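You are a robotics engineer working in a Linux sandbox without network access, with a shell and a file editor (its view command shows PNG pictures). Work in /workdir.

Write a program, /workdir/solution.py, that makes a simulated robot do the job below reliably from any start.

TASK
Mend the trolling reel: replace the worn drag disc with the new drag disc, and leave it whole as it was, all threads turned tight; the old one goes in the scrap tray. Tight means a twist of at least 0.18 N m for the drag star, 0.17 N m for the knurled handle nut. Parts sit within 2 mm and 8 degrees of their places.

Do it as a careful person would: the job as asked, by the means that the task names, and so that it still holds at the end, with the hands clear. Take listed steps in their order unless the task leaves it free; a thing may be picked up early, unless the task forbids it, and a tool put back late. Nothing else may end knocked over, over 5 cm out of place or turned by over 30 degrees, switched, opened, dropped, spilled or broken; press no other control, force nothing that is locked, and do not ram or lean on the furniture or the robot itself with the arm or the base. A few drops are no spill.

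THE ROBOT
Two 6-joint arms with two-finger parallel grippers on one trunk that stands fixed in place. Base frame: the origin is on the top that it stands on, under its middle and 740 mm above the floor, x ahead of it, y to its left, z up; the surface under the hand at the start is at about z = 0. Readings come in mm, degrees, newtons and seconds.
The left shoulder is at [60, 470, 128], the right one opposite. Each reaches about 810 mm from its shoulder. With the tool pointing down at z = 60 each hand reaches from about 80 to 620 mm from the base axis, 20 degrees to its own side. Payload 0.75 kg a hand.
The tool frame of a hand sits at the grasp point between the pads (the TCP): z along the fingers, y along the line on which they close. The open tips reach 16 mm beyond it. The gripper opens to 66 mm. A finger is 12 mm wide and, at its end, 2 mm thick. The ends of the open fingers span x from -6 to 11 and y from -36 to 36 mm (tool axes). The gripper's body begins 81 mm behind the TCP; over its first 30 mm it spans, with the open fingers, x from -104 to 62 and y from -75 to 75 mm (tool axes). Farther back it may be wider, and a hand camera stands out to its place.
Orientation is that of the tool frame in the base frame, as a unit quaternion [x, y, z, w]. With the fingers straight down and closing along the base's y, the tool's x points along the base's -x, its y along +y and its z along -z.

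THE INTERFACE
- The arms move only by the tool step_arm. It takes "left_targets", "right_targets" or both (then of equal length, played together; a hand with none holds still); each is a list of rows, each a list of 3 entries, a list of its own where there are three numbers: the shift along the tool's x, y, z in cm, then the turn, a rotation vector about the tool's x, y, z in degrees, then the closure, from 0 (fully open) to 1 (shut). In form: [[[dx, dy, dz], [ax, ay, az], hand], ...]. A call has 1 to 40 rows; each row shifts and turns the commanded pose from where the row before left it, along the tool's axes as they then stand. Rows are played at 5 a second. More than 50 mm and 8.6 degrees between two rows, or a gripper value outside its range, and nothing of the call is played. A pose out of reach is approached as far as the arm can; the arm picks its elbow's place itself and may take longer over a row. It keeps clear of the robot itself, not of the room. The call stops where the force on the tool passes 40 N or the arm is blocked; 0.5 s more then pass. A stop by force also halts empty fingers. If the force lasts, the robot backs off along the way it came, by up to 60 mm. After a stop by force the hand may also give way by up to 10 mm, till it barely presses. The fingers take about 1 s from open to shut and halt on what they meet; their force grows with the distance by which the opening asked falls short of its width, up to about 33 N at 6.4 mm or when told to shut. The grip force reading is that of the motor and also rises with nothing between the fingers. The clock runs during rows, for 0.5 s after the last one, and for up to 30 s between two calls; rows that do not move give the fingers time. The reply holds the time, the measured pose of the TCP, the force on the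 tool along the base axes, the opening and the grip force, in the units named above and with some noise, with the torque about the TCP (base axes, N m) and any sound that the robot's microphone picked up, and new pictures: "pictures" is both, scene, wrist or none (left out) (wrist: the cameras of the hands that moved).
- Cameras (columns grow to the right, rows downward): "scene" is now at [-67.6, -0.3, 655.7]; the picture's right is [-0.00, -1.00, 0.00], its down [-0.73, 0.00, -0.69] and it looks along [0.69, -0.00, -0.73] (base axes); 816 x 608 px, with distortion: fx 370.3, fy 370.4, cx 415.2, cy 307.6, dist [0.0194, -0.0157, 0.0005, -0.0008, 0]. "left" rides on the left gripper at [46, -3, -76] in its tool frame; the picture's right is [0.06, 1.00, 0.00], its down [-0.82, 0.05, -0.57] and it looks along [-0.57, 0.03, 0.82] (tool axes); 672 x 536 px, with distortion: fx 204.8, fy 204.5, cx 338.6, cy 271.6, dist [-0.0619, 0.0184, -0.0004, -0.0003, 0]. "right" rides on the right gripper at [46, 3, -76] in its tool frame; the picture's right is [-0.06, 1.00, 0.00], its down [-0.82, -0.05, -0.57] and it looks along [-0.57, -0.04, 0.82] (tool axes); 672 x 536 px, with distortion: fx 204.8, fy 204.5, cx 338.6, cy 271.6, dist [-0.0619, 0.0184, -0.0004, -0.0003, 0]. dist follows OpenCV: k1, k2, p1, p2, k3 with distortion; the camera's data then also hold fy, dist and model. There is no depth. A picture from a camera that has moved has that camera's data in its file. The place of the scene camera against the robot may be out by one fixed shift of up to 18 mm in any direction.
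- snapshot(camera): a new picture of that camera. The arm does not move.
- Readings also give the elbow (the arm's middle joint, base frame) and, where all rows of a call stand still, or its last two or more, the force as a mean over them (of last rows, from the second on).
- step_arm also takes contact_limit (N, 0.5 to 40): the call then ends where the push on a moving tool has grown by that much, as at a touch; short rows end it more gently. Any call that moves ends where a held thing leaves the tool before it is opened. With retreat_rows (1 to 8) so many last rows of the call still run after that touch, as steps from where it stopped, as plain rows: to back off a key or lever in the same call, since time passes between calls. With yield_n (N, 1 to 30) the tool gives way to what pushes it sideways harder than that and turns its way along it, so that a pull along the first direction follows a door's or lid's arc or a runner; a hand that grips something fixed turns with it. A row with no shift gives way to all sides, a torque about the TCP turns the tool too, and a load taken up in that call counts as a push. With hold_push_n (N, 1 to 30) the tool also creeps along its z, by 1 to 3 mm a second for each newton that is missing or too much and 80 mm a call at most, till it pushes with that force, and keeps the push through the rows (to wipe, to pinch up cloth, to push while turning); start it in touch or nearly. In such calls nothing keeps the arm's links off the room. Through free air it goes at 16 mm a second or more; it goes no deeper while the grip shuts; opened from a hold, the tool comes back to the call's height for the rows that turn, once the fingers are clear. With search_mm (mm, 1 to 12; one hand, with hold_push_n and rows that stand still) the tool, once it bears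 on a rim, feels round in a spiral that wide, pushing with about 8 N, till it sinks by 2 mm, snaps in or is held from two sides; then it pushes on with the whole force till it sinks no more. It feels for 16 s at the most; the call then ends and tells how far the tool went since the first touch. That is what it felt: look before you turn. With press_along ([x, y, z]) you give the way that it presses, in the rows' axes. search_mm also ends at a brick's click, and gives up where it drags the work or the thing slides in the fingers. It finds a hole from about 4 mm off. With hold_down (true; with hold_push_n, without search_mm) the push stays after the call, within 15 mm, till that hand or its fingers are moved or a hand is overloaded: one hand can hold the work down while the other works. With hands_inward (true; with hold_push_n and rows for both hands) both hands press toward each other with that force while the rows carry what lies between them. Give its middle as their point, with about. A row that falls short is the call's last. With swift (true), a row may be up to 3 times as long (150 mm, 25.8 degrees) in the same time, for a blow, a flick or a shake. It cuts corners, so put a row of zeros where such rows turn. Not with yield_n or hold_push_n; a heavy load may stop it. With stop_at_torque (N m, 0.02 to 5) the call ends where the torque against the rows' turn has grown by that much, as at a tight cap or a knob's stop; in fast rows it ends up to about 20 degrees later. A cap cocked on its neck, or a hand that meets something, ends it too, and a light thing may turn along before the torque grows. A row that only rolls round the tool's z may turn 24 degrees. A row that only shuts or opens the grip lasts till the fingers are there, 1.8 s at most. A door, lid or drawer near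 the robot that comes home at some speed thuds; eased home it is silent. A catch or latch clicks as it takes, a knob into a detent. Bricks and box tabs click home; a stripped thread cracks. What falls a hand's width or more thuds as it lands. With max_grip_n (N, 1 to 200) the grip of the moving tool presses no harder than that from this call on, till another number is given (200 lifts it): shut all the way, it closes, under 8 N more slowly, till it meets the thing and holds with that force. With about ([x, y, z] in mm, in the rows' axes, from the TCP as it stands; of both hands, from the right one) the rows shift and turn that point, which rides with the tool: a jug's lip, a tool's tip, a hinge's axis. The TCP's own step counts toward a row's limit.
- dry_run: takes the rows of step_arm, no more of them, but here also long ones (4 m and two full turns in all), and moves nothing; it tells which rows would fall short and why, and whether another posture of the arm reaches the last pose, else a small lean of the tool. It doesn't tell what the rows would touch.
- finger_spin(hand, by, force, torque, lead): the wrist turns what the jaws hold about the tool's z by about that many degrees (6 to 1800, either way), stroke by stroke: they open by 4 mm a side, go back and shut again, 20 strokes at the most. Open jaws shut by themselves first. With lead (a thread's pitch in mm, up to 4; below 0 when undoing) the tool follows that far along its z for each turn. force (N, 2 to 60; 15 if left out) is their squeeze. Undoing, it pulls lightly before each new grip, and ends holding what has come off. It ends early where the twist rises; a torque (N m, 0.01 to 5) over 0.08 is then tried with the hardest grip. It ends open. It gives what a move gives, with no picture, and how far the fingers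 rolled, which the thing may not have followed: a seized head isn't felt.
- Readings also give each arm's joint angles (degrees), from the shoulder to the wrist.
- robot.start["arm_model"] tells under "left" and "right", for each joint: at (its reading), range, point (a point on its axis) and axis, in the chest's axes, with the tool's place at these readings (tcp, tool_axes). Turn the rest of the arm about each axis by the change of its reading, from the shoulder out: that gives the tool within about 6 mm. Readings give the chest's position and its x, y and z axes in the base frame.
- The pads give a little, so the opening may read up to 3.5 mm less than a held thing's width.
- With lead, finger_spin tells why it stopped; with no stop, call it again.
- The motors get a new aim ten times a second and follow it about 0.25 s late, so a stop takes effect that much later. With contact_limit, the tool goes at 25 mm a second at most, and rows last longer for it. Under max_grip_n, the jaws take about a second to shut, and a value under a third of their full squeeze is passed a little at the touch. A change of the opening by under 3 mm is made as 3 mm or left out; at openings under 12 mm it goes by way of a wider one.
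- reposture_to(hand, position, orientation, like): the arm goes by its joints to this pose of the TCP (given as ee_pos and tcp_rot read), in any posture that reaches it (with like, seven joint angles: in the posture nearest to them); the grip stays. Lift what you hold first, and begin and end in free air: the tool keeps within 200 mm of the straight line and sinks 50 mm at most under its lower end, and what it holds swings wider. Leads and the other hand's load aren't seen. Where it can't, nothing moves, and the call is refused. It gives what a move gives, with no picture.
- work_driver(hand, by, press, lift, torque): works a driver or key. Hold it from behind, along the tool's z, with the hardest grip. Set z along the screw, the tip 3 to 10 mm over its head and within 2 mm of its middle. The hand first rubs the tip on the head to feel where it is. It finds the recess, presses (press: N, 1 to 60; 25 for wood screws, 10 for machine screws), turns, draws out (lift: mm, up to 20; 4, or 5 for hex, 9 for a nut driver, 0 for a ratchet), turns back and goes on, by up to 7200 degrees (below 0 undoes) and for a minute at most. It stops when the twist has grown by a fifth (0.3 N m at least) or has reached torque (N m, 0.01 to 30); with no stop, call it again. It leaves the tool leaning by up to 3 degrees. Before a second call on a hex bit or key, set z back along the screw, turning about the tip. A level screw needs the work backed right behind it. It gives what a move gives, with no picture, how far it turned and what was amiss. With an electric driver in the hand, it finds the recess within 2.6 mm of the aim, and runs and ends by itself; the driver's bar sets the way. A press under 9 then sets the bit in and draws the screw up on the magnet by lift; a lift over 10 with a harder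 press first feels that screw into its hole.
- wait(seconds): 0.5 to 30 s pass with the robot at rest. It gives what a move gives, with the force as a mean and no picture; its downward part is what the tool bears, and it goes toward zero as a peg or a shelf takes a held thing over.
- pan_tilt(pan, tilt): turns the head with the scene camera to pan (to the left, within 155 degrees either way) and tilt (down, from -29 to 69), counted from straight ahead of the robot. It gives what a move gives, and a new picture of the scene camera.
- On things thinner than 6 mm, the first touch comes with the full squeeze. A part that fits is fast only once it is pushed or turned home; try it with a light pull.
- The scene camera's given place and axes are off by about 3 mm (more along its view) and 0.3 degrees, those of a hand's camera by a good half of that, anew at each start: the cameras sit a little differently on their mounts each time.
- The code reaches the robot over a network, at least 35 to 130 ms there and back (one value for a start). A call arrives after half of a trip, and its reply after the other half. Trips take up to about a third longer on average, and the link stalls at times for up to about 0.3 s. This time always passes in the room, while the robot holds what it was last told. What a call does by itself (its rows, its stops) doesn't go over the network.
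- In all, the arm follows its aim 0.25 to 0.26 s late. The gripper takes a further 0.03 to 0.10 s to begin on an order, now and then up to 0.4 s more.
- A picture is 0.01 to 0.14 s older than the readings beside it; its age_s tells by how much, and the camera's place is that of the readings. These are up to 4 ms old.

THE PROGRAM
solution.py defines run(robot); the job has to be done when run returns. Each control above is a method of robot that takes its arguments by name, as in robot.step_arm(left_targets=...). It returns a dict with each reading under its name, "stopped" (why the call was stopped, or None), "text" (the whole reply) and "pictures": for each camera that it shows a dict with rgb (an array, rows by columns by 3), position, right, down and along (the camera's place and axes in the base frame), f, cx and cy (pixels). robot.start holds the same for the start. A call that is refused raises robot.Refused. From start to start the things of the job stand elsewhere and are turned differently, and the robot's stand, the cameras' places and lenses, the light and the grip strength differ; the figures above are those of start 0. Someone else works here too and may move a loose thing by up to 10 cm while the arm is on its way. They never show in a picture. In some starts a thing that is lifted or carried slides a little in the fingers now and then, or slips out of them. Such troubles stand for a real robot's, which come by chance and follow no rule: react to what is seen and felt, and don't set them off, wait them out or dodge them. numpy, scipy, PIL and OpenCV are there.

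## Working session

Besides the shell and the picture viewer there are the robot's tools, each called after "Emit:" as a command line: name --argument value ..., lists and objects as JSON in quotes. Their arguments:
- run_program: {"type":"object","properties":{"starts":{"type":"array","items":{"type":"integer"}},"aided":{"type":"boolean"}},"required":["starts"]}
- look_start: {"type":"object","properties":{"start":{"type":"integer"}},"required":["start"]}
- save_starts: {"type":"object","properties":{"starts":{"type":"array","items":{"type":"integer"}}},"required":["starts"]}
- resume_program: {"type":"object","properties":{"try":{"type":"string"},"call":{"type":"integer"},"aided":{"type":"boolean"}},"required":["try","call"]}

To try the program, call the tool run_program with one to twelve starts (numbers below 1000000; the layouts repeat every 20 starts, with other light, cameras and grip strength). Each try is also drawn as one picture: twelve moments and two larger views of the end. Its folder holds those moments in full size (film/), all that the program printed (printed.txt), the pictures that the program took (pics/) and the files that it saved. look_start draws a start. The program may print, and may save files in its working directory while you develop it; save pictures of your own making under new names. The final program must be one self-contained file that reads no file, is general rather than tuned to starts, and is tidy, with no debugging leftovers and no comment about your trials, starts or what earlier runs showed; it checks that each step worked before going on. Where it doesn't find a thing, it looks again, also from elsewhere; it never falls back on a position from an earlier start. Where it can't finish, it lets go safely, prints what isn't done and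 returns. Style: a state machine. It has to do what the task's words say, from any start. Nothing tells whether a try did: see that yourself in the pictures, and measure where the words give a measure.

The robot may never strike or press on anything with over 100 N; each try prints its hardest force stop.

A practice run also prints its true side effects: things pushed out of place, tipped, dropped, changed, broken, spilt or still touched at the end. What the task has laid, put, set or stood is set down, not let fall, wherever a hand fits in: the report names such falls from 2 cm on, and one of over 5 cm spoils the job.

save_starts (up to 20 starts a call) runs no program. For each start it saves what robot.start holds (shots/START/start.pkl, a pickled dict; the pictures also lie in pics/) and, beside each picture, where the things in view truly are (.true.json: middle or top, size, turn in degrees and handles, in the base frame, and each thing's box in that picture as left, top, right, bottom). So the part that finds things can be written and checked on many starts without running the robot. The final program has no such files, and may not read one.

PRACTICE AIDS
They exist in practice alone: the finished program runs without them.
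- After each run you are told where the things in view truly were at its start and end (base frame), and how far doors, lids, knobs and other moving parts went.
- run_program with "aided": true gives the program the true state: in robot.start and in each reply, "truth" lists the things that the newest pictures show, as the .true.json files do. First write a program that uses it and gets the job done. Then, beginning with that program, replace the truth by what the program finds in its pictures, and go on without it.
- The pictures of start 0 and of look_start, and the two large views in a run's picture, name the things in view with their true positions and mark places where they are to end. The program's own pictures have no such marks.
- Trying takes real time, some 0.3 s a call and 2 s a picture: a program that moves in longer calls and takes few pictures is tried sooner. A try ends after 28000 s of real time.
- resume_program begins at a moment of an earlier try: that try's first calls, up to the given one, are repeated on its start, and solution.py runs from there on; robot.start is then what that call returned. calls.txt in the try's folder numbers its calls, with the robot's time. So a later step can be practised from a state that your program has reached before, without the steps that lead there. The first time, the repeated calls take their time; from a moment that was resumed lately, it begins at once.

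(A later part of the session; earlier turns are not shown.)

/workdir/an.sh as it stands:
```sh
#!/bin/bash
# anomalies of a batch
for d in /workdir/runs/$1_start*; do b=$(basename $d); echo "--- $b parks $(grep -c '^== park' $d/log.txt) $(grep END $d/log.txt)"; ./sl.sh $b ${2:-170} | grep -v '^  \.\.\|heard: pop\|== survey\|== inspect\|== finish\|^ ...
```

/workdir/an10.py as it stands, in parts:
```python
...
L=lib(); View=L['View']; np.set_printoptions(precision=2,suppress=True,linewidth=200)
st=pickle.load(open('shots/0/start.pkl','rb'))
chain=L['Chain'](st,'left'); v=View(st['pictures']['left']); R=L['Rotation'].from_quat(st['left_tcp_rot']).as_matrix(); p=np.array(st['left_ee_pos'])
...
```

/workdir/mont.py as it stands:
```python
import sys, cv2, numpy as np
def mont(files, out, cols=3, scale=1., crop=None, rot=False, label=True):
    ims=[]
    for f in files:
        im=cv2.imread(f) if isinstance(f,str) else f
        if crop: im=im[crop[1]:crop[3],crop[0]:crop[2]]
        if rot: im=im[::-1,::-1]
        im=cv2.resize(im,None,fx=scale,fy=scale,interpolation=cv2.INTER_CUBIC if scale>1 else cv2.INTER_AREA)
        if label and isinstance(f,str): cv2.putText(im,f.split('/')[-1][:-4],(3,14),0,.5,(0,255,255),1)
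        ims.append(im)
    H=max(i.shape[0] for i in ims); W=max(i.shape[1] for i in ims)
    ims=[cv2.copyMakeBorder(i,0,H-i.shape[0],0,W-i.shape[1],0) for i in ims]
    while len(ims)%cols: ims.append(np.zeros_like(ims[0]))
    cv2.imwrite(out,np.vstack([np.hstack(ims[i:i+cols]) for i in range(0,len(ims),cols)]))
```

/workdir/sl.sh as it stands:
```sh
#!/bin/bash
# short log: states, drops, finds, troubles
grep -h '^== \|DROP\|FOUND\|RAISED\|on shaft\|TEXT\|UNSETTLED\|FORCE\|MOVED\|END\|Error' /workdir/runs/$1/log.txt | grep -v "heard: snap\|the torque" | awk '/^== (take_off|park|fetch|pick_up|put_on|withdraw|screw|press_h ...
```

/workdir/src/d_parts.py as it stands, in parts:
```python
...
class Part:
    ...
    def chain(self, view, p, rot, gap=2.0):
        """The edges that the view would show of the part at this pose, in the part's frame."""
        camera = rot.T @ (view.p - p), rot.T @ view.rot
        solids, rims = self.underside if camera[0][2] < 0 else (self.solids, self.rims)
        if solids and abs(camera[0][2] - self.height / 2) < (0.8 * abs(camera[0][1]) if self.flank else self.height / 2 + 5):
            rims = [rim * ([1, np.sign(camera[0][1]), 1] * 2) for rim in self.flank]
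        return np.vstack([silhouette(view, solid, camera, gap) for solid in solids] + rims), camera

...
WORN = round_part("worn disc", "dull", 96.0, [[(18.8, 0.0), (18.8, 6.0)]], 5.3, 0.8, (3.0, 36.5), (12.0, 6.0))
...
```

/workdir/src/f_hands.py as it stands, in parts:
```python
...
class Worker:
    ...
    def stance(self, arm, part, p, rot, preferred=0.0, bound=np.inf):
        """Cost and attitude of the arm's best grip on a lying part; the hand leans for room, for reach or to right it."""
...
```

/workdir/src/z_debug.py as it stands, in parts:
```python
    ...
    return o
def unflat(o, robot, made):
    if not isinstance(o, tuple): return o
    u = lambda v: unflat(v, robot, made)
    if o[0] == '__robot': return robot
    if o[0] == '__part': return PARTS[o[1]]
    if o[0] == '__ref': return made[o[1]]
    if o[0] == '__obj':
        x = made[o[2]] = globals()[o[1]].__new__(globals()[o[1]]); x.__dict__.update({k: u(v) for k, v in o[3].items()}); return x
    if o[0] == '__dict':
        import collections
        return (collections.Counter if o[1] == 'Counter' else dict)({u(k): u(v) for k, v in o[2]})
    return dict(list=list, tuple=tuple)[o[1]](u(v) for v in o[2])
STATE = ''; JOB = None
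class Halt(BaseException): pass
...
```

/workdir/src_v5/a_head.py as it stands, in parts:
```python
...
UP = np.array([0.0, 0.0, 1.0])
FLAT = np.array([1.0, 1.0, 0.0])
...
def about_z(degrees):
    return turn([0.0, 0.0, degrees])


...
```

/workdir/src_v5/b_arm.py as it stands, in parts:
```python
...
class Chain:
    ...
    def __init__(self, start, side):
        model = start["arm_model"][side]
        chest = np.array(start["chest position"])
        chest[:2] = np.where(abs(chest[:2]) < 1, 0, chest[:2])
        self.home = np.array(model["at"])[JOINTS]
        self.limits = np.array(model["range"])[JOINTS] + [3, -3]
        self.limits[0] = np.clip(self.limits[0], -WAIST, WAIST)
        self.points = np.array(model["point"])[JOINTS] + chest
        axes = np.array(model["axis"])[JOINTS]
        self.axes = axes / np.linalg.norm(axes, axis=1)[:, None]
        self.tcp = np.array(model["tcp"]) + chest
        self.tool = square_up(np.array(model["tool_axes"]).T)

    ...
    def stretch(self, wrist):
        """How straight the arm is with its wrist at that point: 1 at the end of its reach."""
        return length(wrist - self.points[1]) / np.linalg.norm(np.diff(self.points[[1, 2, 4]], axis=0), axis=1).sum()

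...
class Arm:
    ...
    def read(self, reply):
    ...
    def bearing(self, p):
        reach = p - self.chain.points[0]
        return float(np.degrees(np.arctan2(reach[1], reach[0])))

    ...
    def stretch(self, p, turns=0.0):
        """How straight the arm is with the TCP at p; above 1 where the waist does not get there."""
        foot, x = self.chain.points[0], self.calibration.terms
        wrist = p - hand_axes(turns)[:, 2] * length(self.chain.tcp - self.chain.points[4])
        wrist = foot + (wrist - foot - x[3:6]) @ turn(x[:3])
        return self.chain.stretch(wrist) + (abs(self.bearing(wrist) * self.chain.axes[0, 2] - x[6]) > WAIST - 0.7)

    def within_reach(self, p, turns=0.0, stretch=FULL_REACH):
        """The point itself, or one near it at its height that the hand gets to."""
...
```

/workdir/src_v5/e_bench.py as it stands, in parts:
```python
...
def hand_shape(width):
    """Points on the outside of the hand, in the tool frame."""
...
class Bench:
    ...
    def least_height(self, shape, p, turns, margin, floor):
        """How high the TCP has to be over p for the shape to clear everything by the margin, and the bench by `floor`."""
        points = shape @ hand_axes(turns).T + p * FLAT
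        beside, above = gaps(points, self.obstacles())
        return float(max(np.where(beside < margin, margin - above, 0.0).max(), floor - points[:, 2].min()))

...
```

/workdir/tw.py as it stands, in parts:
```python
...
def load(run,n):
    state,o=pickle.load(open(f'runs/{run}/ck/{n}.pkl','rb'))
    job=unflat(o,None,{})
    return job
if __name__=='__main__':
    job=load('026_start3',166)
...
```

Emit:
run_program --starts '[300,301,302,303,304,305,306,307,308,309,310,311]' --aided true

```text
start 300: the program ran to its end; ended at 1105 s after 598 calls; force stops 0; side effects: none; picture: runs/047_start300/film.png
truly, at the start (base frame, mm): new drag disc middle [262.0, 64.0, 19.0], turned -88.0 degrees; drag spring stack middle [300.0, 200.0, 118.0], turned -90.0 degrees; crank handle middle [300.0, 200.0, 160.0], turned -90.0 degrees; gear cover middle [300.0, 200.0, 99.0], turned -90.0 degrees; drag star middle [300.0, 200.0, 138.0], turned -90.0 degrees; knurled handle nut middle [300.0, 200.0, 160.0], turned -90.0 degrees; scrap tray top [372.0, -72.0, 4.0], turned -106.0 degrees; leaflet middle [613.0, 183.0, 133.0], turned -98.0 degrees; white stand middle [262.0, 64.0, 8.0], turned -88.0 degrees
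truly, at the end (base frame, mm): main gear middle [300.0, 200.0, 92.0], turned -90.0 degrees; new drag disc middle [262.0, 64.0, 19.0], turned -88.0 degrees; pressure plate middle [442.0, 435.0, 6.0], turned -91.0 degrees; drag spring stack middle [332.0, 388.0, 4.0], turned -89.0 degrees; spacer sleeve middle [429.0, 377.0, 6.0], turned -91.0 degrees; crank handle middle [383.0, 378.0, 15.0], turned -90.0 degrees; gear cover middle [287.0, 341.0, 11.0], turned -90.0 degrees; drag star middle [345.0, 528.0, 5.0], turned 21.0 degrees; knurled handle nut middle [395.0, 480.0, 8.0], turned -16.0 degrees; worn drag disc middle [165.0, -8.0, 3.0], turned -87.0 degrees; scrap tray top [372.0, -72.0, 4.0], turned -106.0 degrees; leaflet middle [613.0, 183.0, 133.0], turned -98.0 degrees
Stopped, because the worn disc is not to be found. Not done: the new disc is not refitted; the pressure plate is not refitted; the gear cover is not refitted; the spring stack is not refitted; the spacer sleeve is not refitted; the drag star is not refitted; the crank is not refitted; the handle nut is not refitted; the worn disc is not in the scrap tray.

start 301: the program ran to its end; ended at 1115 s after 785 calls; force stops 0; side effects: none; picture: runs/047_start301/film.png
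truly, at the start (base frame, mm): new drag disc middle [205.0, -83.0, 19.0], turned -85.0 degrees; drag spring stack middle [250.0, 50.0, 118.0], turned -90.0 degrees; crank handle middle [250.0, 50.0, 160.0], turned -90.0 degrees; gear cover middle [250.0, 50.0, 99.0], turned -90.0 degrees; drag star middle [250.0, 50.0, 138.0], turned -90.0 degrees; knurled handle nut middle [250.0, 50.0, 160.0], turned -90.0 degrees; scrap tray top [196.0, -238.0, 4.0], turned -97.0 degrees; white stand middle [205.0, -83.0, 8.0], turned -85.0 degrees; scrap tray middle [196.0, -238.0, 11.0], turned -97.0 degrees; leaflet middle [593.0, 63.0, 133.0], turned -107.0 degrees
truly, at the end (base frame, mm): drag spring stack middle [250.0, 50.0, 118.0], turned -90.0 degrees; crank handle middle [250.0, 50.0, 160.0], turned -91.0 degrees; gear cover middle [250.0, 50.0, 99.0], turned -91.0 degrees; drag star middle [250.0, 50.0, 138.0], turned -28.0 degrees; knurled handle nut middle [250.0, 50.0, 160.0], turned -33.0 degrees; worn drag disc middle [198.0, -238.0, 7.0], turned -50.0 degrees; scrap tray top [196.0, -238.0, 4.0], turned -97.0 degrees; scrap tray middle [196.0, -238.0, 11.0], turned -97.0 degrees; reel grease tub middle [670.0, -470.0, 23.0], turned -90.0 degrees
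The new drag disc is fitted, the threads are tight and the worn disc lies in the scrap tray.

start 302: the program ran to its end; ended at 1192 s after 808 calls; force stops 0; side effects: none; picture: runs/047_start302/film.png
truly, at the start (base frame, mm): new drag disc middle [161.0, -95.0, 19.0], turned -74.0 degrees; drag spring stack middle [200.0, 100.0, 118.0], turned -90.0 degrees; spacer sleeve middle [200.0, 100.0, 128.0], turned -90.0 degrees; crank handle middle [200.0, 100.0, 160.0], turned -90.0 degrees; gear cover middle [200.0, 100.0, 99.0], turned -90.0 degrees; drag star middle [200.0, 100.0, 138.0], turned -90.0 degrees; knurled handle nut middle [200.0, 100.0, 160.0], turned -90.0 degrees; scrap tray top [328.0, -52.0, 4.0], turned -64.0 degrees; leaflet middle [568.0, 118.0, 133.0], turned -106.0 degrees; reel grease tub middle [620.0, -420.0, 23.0], turned -90.0 degrees
truly, at the end (base frame, mm): drag spring stack middle [200.0, 100.0, 118.0], turned -90.0 degrees; crank handle middle [200.0, 100.0, 160.0], turned -90.0 degrees; gear cover middle [200.0, 100.0, 99.0], turned -12.0 degrees; drag star middle [200.0, 100.0, 138.0], turned -32.0 degrees; knurled handle nut middle [200.0, 100.0, 160.0], turned -31.0 degrees; worn drag disc middle [330.0, -51.0, 7.0], turned -10.0 degrees; scrap tray top [328.0, -52.0, 4.0], turned -64.0 degrees; reel grease tub middle [620.0, -420.0, 23.0], turned -90.0 degrees; fishing line spool middle [640.0, 600.0, 43.0], turned -90.0 degrees
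The new drag disc is fitted, the threads are tight and the worn disc lies in the scrap tray.

start 303: the program ran to its end; ended at 1056 s after 720 calls; force stops 0; side effects: none; picture: runs/047_start303/film.png
truly, at the start (base frame, mm): new drag disc middle [231.0, 86.0, 19.0], turned -90.0 degrees; drag spring stack middle [300.0, 200.0, 118.0], turned -90.0 degrees; crank handle middle [300.0, 200.0, 160.0], turned -90.0 degrees; gear cover middle [300.0, 200.0, 99.0], turned -90.0 degrees; drag star middle [300.0, 200.0, 138.0], turned -90.0 degrees; knurled handle nut middle [300.0, 200.0, 160.0], turned -90.0 degrees; scrap tray top [318.0, -80.0, 4.0], turned -115.0 degrees; white stand middle [231.0, 86.0, 8.0], turned -90.0 degrees; leaflet middle [561.0, 134.0, 133.0], turned -99.0 degrees
truly, at the end (base frame, mm): drag spring stack middle [300.0, 200.0, 118.0], turned -90.0 degrees; crank handle middle [300.0, 200.0, 160.0], turned -90.0 degrees; gear cover middle [300.0, 200.0, 99.0], turned -90.0 degrees; drag star middle [300.0, 200.0, 138.0], turned 46.0 degrees; knurled handle nut middle [300.0, 200.0, 160.0], turned -45.0 degrees; worn drag disc middle [319.0, -80.0, 7.0], turned -88.0 degrees; scrap tray top [318.0, -80.0, 4.0], turned -115.0 degrees; leaflet middle [561.0, 134.0, 133.0], turned -99.0 degrees; white stand middle [231.0, 87.0, 8.0], turned -90.0 degrees
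The new drag disc is fitted, the threads are tight and the worn disc lies in the scrap tray.

start 304: the program ran to its end; ended at 1038 s after 703 calls; force stops 0; side effects: none; picture: runs/047_start304/film.png
truly, at the start (base frame, mm): new drag disc middle [356.0, -13.0, 19.0], turned -66.0 degrees; drag spring stack middle [300.0, 150.0, 118.0], turned -90.0 degrees; crank handle middle [300.0, 150.0, 160.0], turned -90.0 degrees; gear cover middle [300.0, 150.0, 99.0], turned -90.0 degrees; drag star middle [300.0, 150.0, 138.0], turned -90.0 degrees; knurled handle nut middle [300.0, 150.0, 160.0], turned -90.0 degrees; scrap tray top [367.0, -166.0, 4.0], turned -61.0 degrees; leaflet middle [535.0, 182.0, 133.0], turned -90.0 degrees; white stand middle [356.0, -13.0, 8.0], turned -66.0 degrees; scrap tray middle [367.0, -166.0, 11.0], turned -61.0 degrees
truly, at the end (base frame, mm): drag spring stack middle [300.0, 150.0, 118.0], turned -89.0 degrees; crank handle middle [300.0, 150.0, 160.0], turned -91.0 degrees; gear cover middle [300.0, 150.0, 99.0], turned -90.0 degrees; drag star middle [300.0, 150.0, 138.0], turned -16.0 degrees; knurled handle nut middle [300.0, 150.0, 160.0], turned -31.0 degrees; worn drag disc middle [369.0, -166.0, 7.0], turned -110.0 degrees; scrap tray top [367.0, -166.0, 4.0], turned -61.0 degrees; scrap tray middle [367.0, -166.0, 11.0], turned -61.0 degrees; leaflet middle [535.0, 182.0, 133.0], turned -90.0 degrees
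The new drag disc is fitted, the threads are tight and the worn disc lies in the scrap tray.

start 305: the program ran to its end; ended at 1182 s after 800 calls; force stops 0; side effects: none; picture: runs/047_start305/film.png
truly, at the start (base frame, mm): new drag disc middle [327.0, -55.0, 19.0], turned -87.0 degrees; drag spring stack middle [250.0, 100.0, 118.0], turned -90.0 degrees; crank handle middle [250.0, 100.0, 160.0], turned -90.0 degrees; gear cover middle [250.0, 100.0, 99.0], turned -90.0 degrees; drag star middle [250.0, 100.0, 138.0], turned -90.0 degrees; knurled handle nut middle [250.0, 100.0, 160.0], turned -90.0 degrees; scrap tray top [248.0, -180.0, 4.0], turned -109.0 degrees; leaflet middle [514.0, 129.0, 133.0], turned -81.0 degrees; white stand middle [327.0, -55.0, 8.0], turned -87.0 degrees; scrap tray middle [248.0, -180.0, 11.0], turned -109.0 degrees
truly, at the end (base frame, mm): drag spring stack middle [250.0, 100.0, 118.0], turned -61.0 degrees; crank handle middle [250.0, 100.0, 160.0], turned -90.0 degrees; gear cover middle [250.0, 100.0, 99.0], turned -90.0 degrees; drag star middle [250.0, 100.0, 138.0], turned -25.0 degrees; knurled handle nut middle [250.0, 100.0, 160.0], turned -30.0 degrees; worn drag disc middle [250.0, -177.0, 7.0], turned -70.0 degrees; scrap tray top [248.0, -180.0, 4.0], turned -109.0 degrees; scrap tray middle [248.0, -180.0, 11.0], turned -109.0 degrees; leaflet middle [514.0, 129.0, 133.0], turned -81.0 degrees; reel grease tub middle [670.0, -420.0, 23.0], turned -90.0 degrees
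The new drag disc is fitted, the threads are tight and the worn disc lies in the scrap tray.

start 306: the program ran to its end; ended at 1011 s after 696 calls; force stops 0; side effects: none; picture: runs/047_start306/film.png
truly, at the start (base frame, mm): new drag disc middle [270.0, -13.0, 19.0], turned -78.0 degrees; drag spring stack middle [300.0, 150.0, 118.0], turned -90.0 degrees; crank handle middle [300.0, 150.0, 160.0], turned -90.0 degrees; gear cover middle [300.0, 150.0, 99.0], turned -90.0 degrees; drag star middle [300.0, 150.0, 138.0], turned -90.0 degrees; knurled handle nut middle [300.0, 150.0, 160.0], turned -90.0 degrees; scrap tray top [236.0, -127.0, 4.0], turned -106.0 degrees; white stand middle [270.0, -13.0, 8.0], turned -78.0 degrees; leaflet middle [609.0, 182.0, 133.0], turned -84.0 degrees
truly, at the end (base frame, mm): drag spring stack middle [300.0, 150.0, 118.0], turned -33.0 degrees; crank handle middle [300.0, 150.0, 160.0], turned -90.0 degrees; gear cover middle [300.0, 150.0, 99.0], turned -91.0 degrees; drag star middle [300.0, 150.0, 138.0], turned -14.0 degrees; knurled handle nut middle [300.0, 150.0, 160.0], turned -37.0 degrees; worn drag disc middle [237.0, -127.0, 7.0], turned -110.0 degrees; scrap tray top [236.0, -127.0, 4.0], turned -106.0 degrees; leaflet middle [609.0, 182.0, 133.0], turned -84.0 degrees; scrap tray middle [236.0, -127.0, 11.0], turned -106.0 degrees
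The new drag disc is fitted, the threads are tight and the worn disc lies in the scrap tray.

start 307: the program ran to its end; ended at 1082 s after 762 calls; force stops 0; side effects: none; picture: runs/047_start307/film.png
truly, at the start (base frame, mm): new drag disc middle [366.0, 26.0, 19.0], turned -116.0 degrees; drag spring stack middle [300.0, 200.0, 118.0], turned -90.0 degrees; crank handle middle [300.0, 200.0, 160.0], turned -90.0 degrees; gear cover middle [300.0, 200.0, 99.0], turned -90.0 degrees; drag star middle [300.0, 200.0, 138.0], turned -90.0 degrees; knurled handle nut middle [300.0, 200.0, 160.0], turned -90.0 degrees; scrap tray top [417.0, -96.0, 4.0], turned -61.0 degrees; leaflet middle [637.0, 228.0, 133.0], turned -75.0 degrees; white stand middle [366.0, 26.0, 8.0], turned -116.0 degrees
truly, at the end (base frame, mm): drag spring stack middle [300.0, 200.0, 118.0], turned -103.0 degrees; crank handle middle [300.0, 200.0, 160.0], turned -90.0 degrees; gear cover middle [300.0, 200.0, 99.0], turned -91.0 degrees; drag star middle [300.0, 200.0, 138.0], turned -17.0 degrees; knurled handle nut middle [300.0, 200.0, 160.0], turned -30.0 degrees; worn drag disc middle [420.0, -95.0, 7.0], turned -109.0 degrees; scrap tray top [417.0, -96.0, 4.0], turned -61.0 degrees; leaflet middle [637.0, 228.0, 133.0], turned -75.0 degrees; scrap tray middle [417.0, -96.0, 11.0], turned -61.0 degrees
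The new drag disc is fitted, the threads are tight and the worn disc lies in the scrap tray.

start 308: the program ran to its end; ended at 1012 s after 709 calls; force stops 0; side effects: none; picture: runs/047_start308/film.png
truly, at the start (base frame, mm): new drag disc middle [228.0, -31.0, 19.0], turned -102.0 degrees; drag spring stack middle [300.0, 150.0, 118.0], turned -90.0 degrees; crank handle middle [300.0, 150.0, 160.0], turned -90.0 degrees; gear cover middle [300.0, 150.0, 99.0], turned -90.0 degrees; drag star middle [300.0, 150.0, 138.0], turned -90.0 degrees; knurled handle nut middle [300.0, 150.0, 160.0], turned -90.0 degrees; scrap tray top [390.0, -96.0, 4.0], turned -71.0 degrees; leaflet middle [579.0, 279.0, 133.0], turned -84.0 degrees; white stand middle [228.0, -31.0, 8.0], turned -102.0 degrees
truly, at the end (base frame, mm): drag spring stack middle [300.0, 150.0, 118.0], turned -92.0 degrees; crank handle middle [300.0, 150.0, 160.0], turned -91.0 degrees; gear cover middle [300.0, 150.0, 99.0], turned -90.0 degrees; drag star middle [300.0, 150.0, 138.0], turned -17.0 degrees; knurled handle nut middle [300.0, 150.0, 160.0], turned -44.0 degrees; worn drag disc middle [392.0, -97.0, 7.0], turned -72.0 degrees; scrap tray top [390.0, -96.0, 4.0], turned -71.0 degrees; leaflet middle [579.0, 279.0, 133.0], turned -84.0 degrees
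The new drag disc is fitted, the threads are tight and the worn disc lies in the scrap tray.

start 309: the program ran to its end; ended at 1038 s after 732 calls; force stops 0; side effects: none; picture: runs/047_start309/film.png
truly, at the start (base frame, mm): new drag disc middle [264.0, -45.0, 19.0], turned -76.0 degrees; drag spring stack middle [300.0, 150.0, 118.0], turned -90.0 degrees; crank handle middle [300.0, 150.0, 160.0], turned -90.0 degrees; gear cover middle [300.0, 150.0, 99.0], turned -90.0 degrees; drag star middle [300.0, 150.0, 138.0], turned -90.0 degrees; knurled handle nut middle [300.0, 150.0, 160.0], turned -90.0 degrees; scrap tray top [294.0, -149.0, 4.0], turned -90.0 degrees; white stand middle [264.0, -45.0, 8.0], turned -76.0 degrees
truly, at the end (base frame, mm): drag spring stack middle [300.0, 150.0, 118.0], turned -89.0 degrees; crank handle middle [300.0, 150.0, 160.0], turned -90.0 degrees; gear cover middle [300.0, 150.0, 99.0], turned -90.0 degrees; drag star middle [300.0, 150.0, 138.0], turned -19.0 degrees; knurled handle nut middle [300.0, 150.0, 160.0], turned -37.0 degrees; worn drag disc middle [297.0, -147.0, 7.0], turned -91.0 degrees; scrap tray top [294.0, -149.0, 4.0], turned -90.0 degrees; scrap tray middle [294.0, -149.0, 11.0], turned -90.0 degrees
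The new drag disc is fitted, the threads are tight and the worn disc lies in the scrap tray.

start 310: the program ran to its end; ended at 1189 s after 739 calls; force stops 0; side effects: none; picture: runs/047_start310/film.png
truly, at the start (base frame, mm): new drag disc middle [325.0, -32.0, 19.0], turned -87.0 degrees; drag spring stack middle [300.0, 150.0, 118.0], turned -90.0 degrees; crank handle middle [300.0, 150.0, 160.0], turned -90.0 degrees; gear cover middle [300.0, 150.0, 99.0], turned -90.0 degrees; drag star middle [300.0, 150.0, 138.0], turned -90.0 degrees; knurled handle nut middle [300.0, 150.0, 160.0], turned -90.0 degrees; scrap tray top [305.0, -153.0, 4.0], turned -109.0 degrees; white stand middle [325.0, -32.0, 8.0], turned -87.0 degrees; leaflet middle [657.0, 202.0, 133.0], turned -74.0 degrees
truly, at the end (base frame, mm): drag spring stack middle [300.0, 150.0, 118.0], turned -91.0 degrees; crank handle middle [300.0, 150.0, 160.0], turned -90.0 degrees; gear cover middle [300.0, 150.0, 99.0], turned -90.0 degrees; drag star middle [300.0, 150.0, 138.0], turned -20.0 degrees; knurled handle nut middle [300.0, 150.0, 160.0], turned -36.0 degrees; worn drag disc middle [307.0, -155.0, 7.0], turned -71.0 degrees; scrap tray top [305.0, -153.0, 4.0], turned -109.0 degrees; scrap tray middle [305.0, -153.0, 11.0], turned -109.0 degrees
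The new drag disc is fitted, the threads are tight and the worn disc lies in the scrap tray.

start 311: the program ran to its end; ended at 1075 s after 753 calls; force stops 0; side effects: none; picture: runs/047_start311/film.png
truly, at the start (base frame, mm): new drag disc middle [187.0, -70.0, 19.0], turned -57.0 degrees; drag spring stack middle [250.0, 100.0, 118.0], turned -90.0 degrees; crank handle middle [250.0, 100.0, 160.0], turned -90.0 degrees; gear cover middle [250.0, 100.0, 99.0], turned -90.0 degrees; drag star middle [250.0, 100.0, 138.0], turned -90.0 degrees; knurled handle nut middle [250.0, 100.0, 160.0], turned -90.0 degrees; scrap tray top [334.0, -64.0, 4.0], turned -72.0 degrees; leaflet middle [562.0, 67.0, 133.0], turned -102.0 degrees; scrap tray middle [334.0, -64.0, 11.0], turned -72.0 degrees; white stand middle [187.0, -70.0, 8.0], turned -57.0 degrees
truly, at the end (base frame, mm): drag spring stack middle [250.0, 100.0, 118.0], turned -91.0 degrees; crank handle middle [250.0, 100.0, 160.0], turned -90.0 degrees; gear cover middle [250.0, 100.0, 99.0], turned -90.0 degrees; drag star middle [250.0, 100.0, 138.0], turned -24.0 degrees; knurled handle nut middle [250.0, 100.0, 160.0], turned -32.0 degrees; worn drag disc middle [336.0, -64.0, 7.0], turned -19.0 degrees; scrap tray top [334.0, -64.0, 4.0], turned -72.0 degrees; reel grease tub middle [670.0, -420.0, 23.0], turned -90.0 degrees
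The new drag disc is fitted, the threads are tight and the worn disc lies in the scrap tray.
```

```bash
cd /workdir && ./an.sh 047 200 20; grep -n '^== ' runs/047_start300/log.txt | tail -20
```

```text
--- 047_start300 parks 7 END call 598 t 1104.6
  RAISED Trouble('the worn disc is not where it was') p [196.2 -35.8  29.4] lean [ 0.2 -0.1] yaw 0.0 w 52.1 f [-0.1  1.5  3.7] tw 0.16
== search worn disc [right] call 329 t 503
    on shaft #48 None | true [147.4 -3 0] yaw -87 tilt 0
  FOUND None true [147.4 -3 0] yaw -87 tilt 0
  RAISED Trouble('the worn disc is not to be found') p [ 526.  -530.5  103.9] lean [-0.2  0.2] yaw -7.3 w 66.1 f [-10.6   1.1  -1.1] tw 0.07
== search worn disc [right] call 463 t 798
    on shaft #113 None 0.65 0.64 0.55 0.52 | 0.52 0.44 0.30 0.39 true [147.4 -3 0] yaw -87 tilt 0
  FOUND None true [147.4 -3 0] yaw -87 tilt 0
  RAISED Trouble('the worn disc is not to be found') p [ 524.3 -529.2  105.2] lean [-0.2  0.5] yaw -7.1 w 66.1 f [-12.4   1.5  -1.1] tw 0.13
== give_up worn disc [right] call 597 t 1100
--- 047_start301 parks 8 END call 785 t 1115.4
== search pressure plate [left] call 295 t 421
    on shaft #37 None 0.37 | 0.42 true [232.4 261 0] yaw -90 tilt 0
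  FOUND 0.00 [234.2 262.7   0. ] tilt 0 yaw -2 true [232.4 261 0] yaw -90 tilt 0
  RAISED Trouble('the new disc is not where it was') p [ 275.7 -107.2   36. ] lean [  0.1 -15.5] yaw -90.0 w 52.9 f [ 1.6 -2.3  4.2] tw -0.07
== search new disc [left] call 399 t 580
    on shaft #61 None | true [284.4 -174 0] yaw -101 tilt 0
  FOUND 0.00 [ 286.9 -174.     0. ] tilt 0 yaw 0 true [284.4 -174 0] yaw -101 tilt 0
--- 047_start302 parks 9 END call 808 t 1191.5
    UNSETTLED [ 1.2 -1.4 -0.8] p [233.3 -52.9  16. ] lean [-0.4 -0.1] yaw 0.2 w 52.0 f [ 4.8 11.6 -3.8] tw 0.08
  RAISED Trouble('the gear cover is not where it was') p [187.7 243.3  45.9] lean [-0.1 -0. ] yaw -0.4 w 65.8 f [ 2.2 -0.8  3.9] tw 0.10
== search gear cover [left] call 469 t 688
    on shaft #68 None | true [128.403 197.658 0] yaw -92 tilt 0
  FOUND 0.00 [111.8 184.1   0. ] tilt 0 yaw -1 true [113.403 185.658 0] yaw -92 tilt 0
--- 047_start303 parks 7 END call 720 t 1055.5
--- 047_start304 parks 7 END call 703 t 1038.1
--- 047_start305 parks 8 END call 800 t 1182.3
    UNSETTLED [ 0.1 -1.4  2.7] p [232.8 108.8 155.9] lean [0.2 0.2] yaw -204.3 w 66.0 f [-1.7  1.8 -4.4] tw -0.08
    UNSETTLED [ 2.1 -0.3  1.4] p [239.7 108.7 184.3] lean [ 0.3 -0.2] yaw 0.1 w 16.3 f [ 2.8 -3.8  1.1] tw 0.07
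    UNSETTLED [ 0.2 -0.6 -2. ] p [238.8 108.2 185.7] lean [0.5 0. ] yaw 0.0 w 52.8 f [ 2.  -2.9 -3.5] tw 0.07
  RAISED Trouble('the crank does not go down the shaft') p [236.3 103.1 168. ] lean [ 0.3 -0.5] yaw -90.2 w 18.0 f [ 2.3 -4.5 12.3] tw -0.06
    UNSETTLED [ 0.6 -0.5 -2.5] p [235.9 111.  181.8] lean [ 0.1 -0.9] yaw 96.0 w 23.5 f [ 3.3 -5.4 -1.9] tw -0.10
--- 047_start306 parks 7 END call 696 t 1010.7
    UNSETTLED [-0.1  0.7 -2. ] p [295.3 161.7 116.8] lean [-0.  -0.3] yaw 0.1 w 52.9 f [-0.3  1.   1.9] tw 0.07
    UNSETTLED [ 0.6 -1.9 -0.8] p [205.5   8.2  20. ] lean [-0.4  0.1] yaw -0.2 w 52.0 f [ 2.6  4.1 -1.1] tw -0.11
--- 047_start307 parks 9 END call 762 t 1082.4
    UNSETTLED [ 0.1 -0.3  2. ] p [412.8 423.9  22.8] lean [0.8 0. ] yaw -109.9 w 33.8 f [-5.6 -0.3  1.8] tw -0.04
    UNSETTLED [ 1.1 -0.1  2.9] p [377.4 478.6  22.4] lean [-1.1  0.4] yaw 108.9 w 40.0 f [-1.3  0.2  1.5] tw -0.01
    UNSETTLED [ 2.4 -0.   2.5] p [379.  504.3  22. ] lean [-0.2  0.5] yaw 158.8 w 40.0 f [ 1.7 -1.3 -4.2] tw -0.14
    UNSETTLED [ 0.6 -0.3  2. ] p [293.  188.6 176.3] lean [ 0.  -0.1] yaw 109.3 w 39.7 f [-1.3  0.8 -6.7] tw -0.12
--- 047_start308 parks 7 END call 709 t 1012.2
    UNSETTLED [-0.4  0.6 -2.1] p [313.9 155.6 178.3] lean [0.3 0.1] yaw -0.1 w 35.9 f [ 6.5 -9.6  2.6] tw 0.10
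    UNSETTLED [1.7 1.  0.5] p [311.1 159.  153.4] lean [-0.3 -0.1] yaw 90.6 w 65.9 f [-2.6  1.2  2. ] tw -0.11
    UNSETTLED [ 1.1 -0.7  2.3] p [376.7 441.3  21.8] lean [-0.9  0.8] yaw 108.2 w 40.0 f [1.3 1.1 2.1] tw 0.03
--- 047_start309 parks 7 END call 732 t 1038.2
    UNSETTLED [ 0.1  0.9 -2. ] p [293.7 155.8 171.3] lean [ 0.1 -0.3] yaw 106.1 w 39.5 f [-2.5  3.7  0.9] tw 0.10
--- 047_start310 parks 7 END call 739 t 1189.1
    MOVED crank handle [357.0, 308.0, 15.0] [262.0, 316.0, 15.0]
    UNSETTLED [ 0.8 -0.8  2.1] p [213.  276.   28.1] lean [-0.3 -0.5] yaw 0.4 w 65.9 f [ 3.4 -2.5 -3.4] tw 0.06
  RAISED Trouble('the crank is not where it was') p [343.3 309.1  94.7] lean [-0.5 -0.5] yaw -29.7 w 34.0 f [ 3.8 -2.1 -3.6] tw 0.13
== search crank [left] call 604 t 862
    on shaft #88 None | true [245.4 317 0] yaw -29 tilt 0
  FOUND 0.00 [247.2 318.9   0. ] tilt 0 yaw 150 true [245.4 317 0] yaw -29 tilt 0
--- 047_start311 parks 8 END call 753 t 1075.0
  RAISED Trouble('the worn disc is not where it was') p [246.1 -32.7  28.4] lean [-0.  -0.2] yaw -0.3 w 52.0 f [1.2 0.2 3.1] tw -0.04
== search worn disc [right] call 335 t 478
    on shaft #47 None | true [188.4 11 0] yaw -112 tilt 0
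  FOUND 0.00 [188.9  11.6   0. ] tilt 0 yaw 1 true [187.4 12 0] yaw -112 tilt 0
38:== take_off crank [left] call 102 t 174
42:== park crank [left] call 112 t 190
48:== take_off drag star [left] call 123 t 204
66:== park drag star [left] call 175 t 285
72:== take_off spacer sleeve [left] call 185 t 300
76:== park spacer sleeve [left] call 198 t 318
82:== take_off spring stack [left] call 210 t 335
86:== park spring stack [left] call 224 t 353
92:== take_off gear cover [left] call 236 t 369
97:== park gear cover [left] call 251 t 389
104:== take_off pressure plate [left] call 263 t 404
108:== park pressure plate [left] call 277 t 423
114:== take_off worn disc [left] call 288 t 438
118:== hand_over worn disc [left] call 301 t 457
124:== fetch worn disc [left] call 312 t 472
132:== recover worn disc [right] call 329 t 503
133:== search worn disc [right] call 329 t 503
218:== recover worn disc [right] call 463 t 798
219:== search worn disc [right] call 463 t 798
306:== give_up worn disc [right] call 597 t 1100
```

```bash
cd /workdir && sed -n 114,165p runs/047_start300/log.txt | cut -c1-230; cat sh.py
```

```text
== take_off worn disc [left] call 288 t 438
    reel #38 at [  7.1   0.5 202. ] innov [-0.4 -0.1  1.2] [-0.  -0.1 -0.1] sd 0.8
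    reel #39 at [  3.1  -0.2 118.6] innov [-0.1 -0.1  0.5] [-0.  0.  0.] sd 0.3
  close True [36.8] err [-0.5  0.1 -0.6] p [284.9 205.1 112.2] lean [ 0.1 -0. ] yaw -0.3 w 36.8 f [ 3.2 -2.9  3. ] tw -0.05
== hand_over worn disc [left] call 301 t 457
  place [190. -30.   0.] [0.1 0.  0. ]
    locate #40 worn disc r 12 at [192.7 -30.1  55.8] off [ 1.5  0.1 -0.9] rot [-0.7 -1.   1. ] 0.89 | 0.91 true [192.4 -30 56] yaw -91 tilt 0
    hold [ 1.   0.1 17.1] [0.  0.  0.8]
  bear above -0.4 err [ 1.4 -0.5 -0.4] p [192.4 -30.6  16.7] lean [-0.2 -0.2] yaw 0.1 w 36.8 f [ 1.3 -2.5  7.9] tw 0.05
    locate #41 worn disc r 15 at [193.  -31.    0.2] off [-0.  -0.5  0.2] rot [-0.   0.1  1.6] 0.85 | 0.97 true [192.4 -31 0] yaw -91 tilt 0
== fetch worn disc [left] call 312 t 472
    reel #42 at [ -38.4 -206.6  227.8] innov [-26.4   2.5   5. ] [ 0.9 -2.9 -3.1] sd 3.6
    reel #44 at [ -62.9 -185.5  198.3] innov [ 0.1 -2.3 -1.6] [ 0.5 -0.  -0.3] sd 3.4
    reel #45 at [ -70.3 -209.6  124.6] innov [-1.3 -0.6 -3. ] [ 0.5  0.4 -0.2] sd 2.5
    reel #46 at [ -27.6 -172.8  152.8] innov [-1.  -2.  -1.5] [ 0.4 -0.4 -0.3] sd 1.8
    locate #47 worn disc r 20 at [193.8 -34.1   0. ] off [ 0.8 -3.   0. ] rot [0.  0.1 1.7] 0.85 | 0.97 true [192.4 -31 0] yaw -91 tilt 0
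    locate #48 worn disc r 20 NONE | true [147.4 -3 0] yaw -87 tilt 0
  RAISED Trouble('the worn disc is not where it was') p [196.2 -35.8  29.4] lean [ 0.2 -0.1] yaw 0.0 w 52.1 f [-0.1  1.5  3.7] tw 0.16
== recover worn disc [right] call 329 t 503
== search worn disc [right] call 329 t 503
    on shaft #48 None | true [147.4 -3 0] yaw -87 tilt 0
    reel #49 at [ -94.4 -249.5  100.1] innov [ 0.4 -0.3 -2.5] [0.7 0.4 0.2] sd 3.2
    likeliest #49 [193. -31.   0.] 70  1.59 [148.2  -4.7   0. ] tilt 0 yaw 0 true [147.4 -3 0] yaw -87 tilt 0
    reel #50 at [ -94.4 -350.1   97.3] innov [ 2.  -0.8 -4.6] [0.7 0.1 0.1] sd 5.7
    likeliest #50 [ 193. -131.    0.] 70  none true [147.4 -3 0] yaw -87 tilt 0
    reel #51 at [ -92.7 -152.9  103.3] innov [-0.2 -1.5 -0.6] [0.5 0.4 0.2] sd 1.8
    likeliest #51 [193.  69.   0.] 70  none true [147.4 -3 0] yaw -87 tilt 0
    likeliest #52 [280. -81.   0.] 70  none true [147.4 -3 0] yaw -87 tilt 0
    reel #53 at [ -10.  -199.9  103.8] innov [-3.5 -6.6 -5.7] [ 3.  -0.2 -0.5] sd 13.5
    likeliest #53 [280.  19.   0.] 70  none true [147.4 -3 0] yaw -87 tilt 0
    reel #54 at [-167.2 -411.9   98.1] innov [ 2.6 -3.8 -7.3] [ 1.  -0.   0.6] sd 10.7
    likeliest #54 [ 106. -181.    0.] 70  none true [147.4 -3 0] yaw -87 tilt 0
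    likeliest #55 [ 280. -181.    0.] 70  none true [147.4 -3 0] yaw -87 tilt 0
    likeliest #56 [367. -31.   0.] 70  0.31 [422.9 -68.3  18.8] tilt 90 yaw 72 true [147.4 -3 0] yaw -87 tilt 0
    reel #57 at [ -96.9 -448.6  100.9] innov [ 1.7  0.3 -6.3] [0.8 0.2 0.4] sd 11.5
    likeliest #57 [ 193. -231.    0.] 70  none true [147.4 -3 0] yaw -87 tilt 0
    likeliest #58 [ 367. -131.    0.] 70  none true [147.4 -3 0] yaw -87 tilt 0
    likeliest #59 [367.  69.   0.] 70  0.63 [375.6 143.   18.6] tilt 90 yaw 65 true [147.4 -3 0] yaw -87 tilt 0
    likeliest #60 [106. 119.   0.] 70  none true [147.4 -3 0] yaw -87 tilt 0
    reel #61 at [-104.1  -39.6  114.6] innov [-0.6 -0.4  1.1] [0.  0.1 0.1] sd 0.8
    likeliest #61 [193. 169.   0.] 70  none true [147.4 -3 0] yaw -87 tilt 0
    likeliest #62 [106. 219.   0.] 70  none true [147.4 -3 0] yaw -87 tilt 0
    reel #63 at [-12.7  23.1 212.7] innov [-1.4  0.8  1.1] [-0.2 -0.3 -0.1] sd 1.0
    likeliest #63 [280. 219.   0.] 70  none true [147.4 -3 0] yaw -87 tilt 0
    likeliest #64 [367. 169.   0.] 70  0.64 [396.3 243.2  28.5] tilt 90 yaw 91 true [147.4 -3 0] yaw -87 tilt 0
    likeliest #65 [454.  19.   0.] 70  none true [147.4 -3 0] yaw -87 tilt 0
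    reel #66 at [-103.6   74.7  110.9] innov [-0.7  0.9  0.5] [-0.2 -0.1 -0.1] sd 1.0
    likeliest #66 [193. 269.   0.] 70  none true [147.4 -3 0] yaw -87 tilt 0
    likeliest #67 [454. 119.   0.] 70  none true [147.4 -3 0] yaw -87 tilt 0
    reel #68 at [ 92.6  76.6 117.4] innov [1.2 0.7 1.6] [-0.1  0.   0.2] sd 1.1
    likeliest #68 [367. 269.   0.] 70  none true [147.4 -3 0] yaw -87 tilt 0
    likeliest #69 [106. 319.   0.] 70  0.44 [ 67.2 378.8  18.8] tilt 91 yaw 0 true [147.4 -3 0] yaw -87 tilt 0
import sys, glob, pickle, cv2, numpy as np
from mont import mont
def last(k=0, start=None):
    d = sorted(glob.glob('runs/*' + ('' if start is None else f'_start{start}')))
    return d[-1 - k]
def shots(run): return pickle.load(open(run + '/shots.pkl', 'rb'))
def show(run, tags, box=(260, 140, 420, 290), s=3, cols=4, out='v/a.png'):
    ims = []
    for i, d in enumerate(shots(run)):
        if tags is None or i in tags or d['tag'] in tags:
            im = cv2.resize(d['rgb'][box[1]:box[3], box[0]:box[2], ::-1], None, fx=s, fy=s, interpolation=cv2.INTER_CUBIC if s > 1 else cv2.INTER_AREA)
            cv2.putText(im, f"{i} {d['tag']}", (3, 14), 0, .5, (0, 255, 255), 1); ims.append(im)
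    mont(ims, out, min(cols, len(ims)))
import importlib.util, os
def lib():
    ns = {}
    exec(''.join(open(f'/workdir/src/{n}.py').read() for n in ('a_head', 'b_arm', 'c_vision', 'd_parts', 'e_bench', 'f_hands', 'g_job')), ns)
    return ns
def overlay(L, d, curves, box, s=6, pose=None, gamma=1.):
    v = L['View'](d)
    im = cv2.resize(d['rgb'][box[1]:box[3], box[0]:box[2], ::-1], None, fx=s, fy=s, interpolation=cv2.INTER_CUBIC)
    if gamma != 1: im = (255 * (im / 255.) ** gamma).astype(np.uint8)
    for c in curves:
        px = (v.project(c, pose) - box[:2] + .5) * s - .5
        for x, y in px: cv2.circle(im, (int(round(x)), int(round(y))), 1, (0, 255, 0), -1)
    return im
def rect(v, c, z, half, res=.2, gamma=.7, grid=5):
    hx, hy = half
    xs = np.arange(-hx, hx, res); ys = np.arange(-hy, hy, res)
    P = np.stack([*np.meshgrid(c[0] + xs, c[1] - ys), np.full((len(ys), len(xs)), z)], -1)
    im = cv2.remap(v.rgb[:, :, ::-1].copy(), *v.project(P).astype(np.float32).transpose(2, 0, 1), cv2.INTER_CUBIC)
    im = (255 * (im / 255.) ** gamma).astype(np.uint8)
    if grid:
        for gx in range(-int(hx // grid) * grid, int(hx) + 1, grid):
            for gy in range(-int(hy // grid) * grid, int(hy) + 1, grid):
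                cv2.circle(im, (int((gx + hx) / res), int((gy + hy) / res)), 2 if gx == 0 or gy == 0 else 1, (0, 255, 0), -1)
    return im
```

View /workdir/runs/047_start300/film.png

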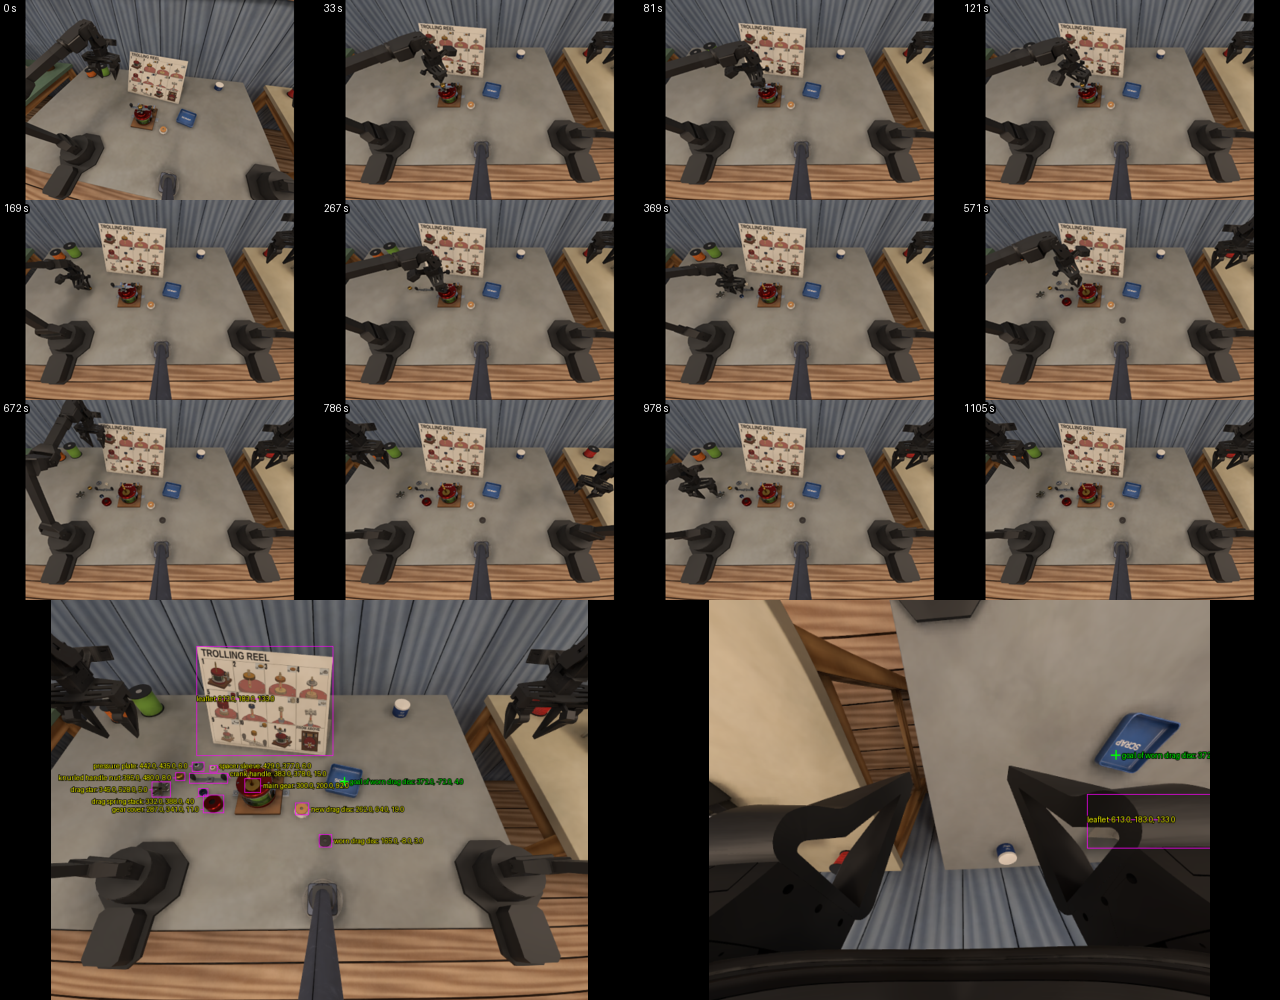

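```bash
cd /workdir && cat ed.py && cat t2.py | head -40 && cat > an42.py <<'E'
import pickle, numpy as np, sys
src = ''.join(open(f'src/{n}.py').read() for n in ('a_head','b_arm','c_vision','d_parts','e_bench','f_hands','g_job'))
dbg = open('src/z_debug.py').read()
exec(src)
PARTS = {p.name: p for p in list(globals().values()) if isinstance(p, Part)}
exec(dbg[dbg.index('def unflat'):dbg.index("STATE = ''")])
np.set_printoptions(precision=1, suppress=True, linewidth=200)
def load(run, n):
    st, o = pickle.load(open(f'runs/{run}/ck/{n}.pkl','rb'))
    return unflat(o, None, {})
if __name__ == '__main__':
    job = load('047_start300', 329)
    s = pickle.load(open('shots/0/start.pkl','rb'))
    print(s['arm_model']['left']['range'])
    spot = np.array([148.,-5,3])
    for arm in job.arms:
        print(arm.side, arm.chain.points[0], arm.calibration.terms[:7], arm.bearing(spot))
        print(' within', arm.within_reach(spot*FLAT+63*UP, stretch=.97))
        for yaw in range(-180,180,45):
            g = arm.within_reach(spot*FLAT+63*UP, stretch=.97)*FLAT-15*about_z(yaw)[:,0]
            print('  ', yaw, job.bench.least_height(hand_shape(66), g, yaw, 35, 0), job.bench.least_height(hand_shape(66), g, yaw, 14, 0))
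        job.arm = arm
        print(' stance', job.stance(arm, WORN, spot*FLAT, np.eye(3)))
    for x in range(170,431,40):
        print(x, [['%.3f'%a.stretch(np.array([x,y,30.])) for a in job.arms] for y in (-30,0,30)])
E
python an42.py
```

```text
def sub(f, *pairs):
    f = '/workdir/src/' + f + '.py'
    s=open(f).read()
    for a,b in pairs:
        assert a in s, a
        s=s.replace(a,b)
    open(f,'w').write(s)
def between(f, start, end, new):
    f = '/workdir/src/' + f + '.py'
    s=open(f).read()
    i=s.index(start); j=s.index(end, i + 1) if end else len(s)
    open(f,'w').write(s[:i]+new+s[j:])
# offline: parking / hand-over plans for all layouts, nominal calibration
import pickle, time, sys, numpy as np
from sh import lib
L = lib(); globals().update(L); np.set_printoptions(precision=0, suppress=True)
class R: pass
for k in map(int, sys.argv[1:] or range(20)):
    r = R(); r.start = pickle.load(open(f'shots/{k}/start.pkl', 'rb'))
    T = {t['name']: t for t in r.start.get('truth') or []}
    if not T:
        import json, glob
        for f in glob.glob(f'shots/{k}/pics/*.true.json'):
            d = json.load(open(f)); d = d if isinstance(d, list) else d.get('things', d)
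            T.update({t['name']: t for t in d})
    job = Job(r); c = lambda n: np.r_[T[n].get('centre', T[n].get('top'))[:2], 0.]
    job.bench = b = Bench(Reel(c('knurled handle nut'), 0), [a.chain.points[0] for a in job.arms])
    job.main, job.helper = job.arms; job.arm = a = job.main
    b.lay(NEW, c('new drag disc') + 16 * UP, np.eye(3)); b.lay(TRAY, c('scrap tray'), about_z(T['scrap tray']['yaw']))
    b.leaflet = find_leaflet(View(r.start['pictures']['scene']))
    out = []; t0 = time.time()
    def hold(a, part):
        a.load, a.grip, a.hold = part, part.grips[0][2], (np.array([3, 0, 16 + part.tips]), DOWN); job.arm = a; job.part = part
    def fake(spots, receiver):
        spot, turns = job.best_place(spots, receiver)
        if spot is None: out.append('NONE'); return
        b.lay(job.part, spot, about_z(turns[0]))
        out.append('%s%s' % (spot[:2], turns if abs(turns[1:]).max() > 1 else '') + (' ->%s' % job.stance(receiver, job.part, spot, np.eye(3))[1] if receiver else ' r%.0f' % job.arm.radius(spot)))
    job.set_aside = fake; job.last_seen = b.reel.foot
    for part in ABOVE_THE_DISC[::-1]:
        b.fitted.pop(); hold(a, part); job.park()
    b.fitted.pop(); hold(a, WORN); out.append('\n     worn')
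    if job.scrapper() is not a: job.hand_over(); b.lying.pop(WORN, None); hold(job.helper, WORN)
    out.append('scrap %s %s' % (job.arm.side, job.release_stance(c('scrap tray') + 4 * UP, np.inf, 4)[1]))
    s1, s2 = (job.stance(x, NEW, *b.lying[NEW]) for x in job.arms); out.append('new %.0f %s | %.0f %s' % (*s1, *s2))
    if s2[0] + 150 < s1[0]: del b.lying[NEW]; hold(job.helper, NEW); job.hand_over()
    print(k, c('knurled handle nut')[:2], '%.1fs' % (time.time() - t0), *out)
[[-175.0, 175.0], [-104.0, 70.0], [0.0, 0.0], [2.0, 178.0], [-175.0, 175.0], [-105.0, 126.0], [-175.0, 175.0]]
left [ 60.  470.   80.1] [  0.1  -0.1  -0.  -24.1   6.9  -0.5   0.1] -79.50420366769822
 within [165.  12.  63.]
   -180 654.0 633.0
   -135 654.0 633.0
   -90 687.8888888888889 16.0
   -45 695.7777777777778 659.0
   0 675.0 16.0
   45 695.7777777777778 633.0
   90 687.8888888888889 36.0
   135 654.0 633.0
 stance (np.float64(110.0), array([ 0.,  0., 15.]))
right [  60.  -470.    80.1] [ -0.3  -0.6  -0.2 -25.8   7.    0.4  -0.2] 79.283661906256
 within [162.1 -19.1  63. ]
   -180 654.0 633.0
   -135 654.0 633.0
   -90 687.8888888888889 36.0
   -45 695.7777777777778 633.0
   0 675.0 16.0
   45 703.6666666666666 659.0
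   90 687.8888888888889 36.0
   135 654.0 633.0
 stance (np.float64(110.0), array([ 0.,  0., 15.]))
170 [['1.881', '0.767'], ['0.835', '0.814'], ['0.788', '1.860']]
210 [['0.900', '0.789'], ['0.854', '0.834'], ['0.809', '0.880']]
250 [['0.923', '0.816'], ['0.879', '0.860'], ['0.835', '0.904']]
290 [['0.951', '0.847'], ['0.907', '0.889'], ['0.865', '0.932']]
330 [['0.982', '0.882'], ['0.940', '0.922'], ['0.899', '0.964']]
370 [['1.016', '0.920'], ['0.975', '0.959'], ['0.936', '0.999']]
410 [['1.053', '0.961'], ['1.014', '0.999'], ['0.976', '1.037']]
```

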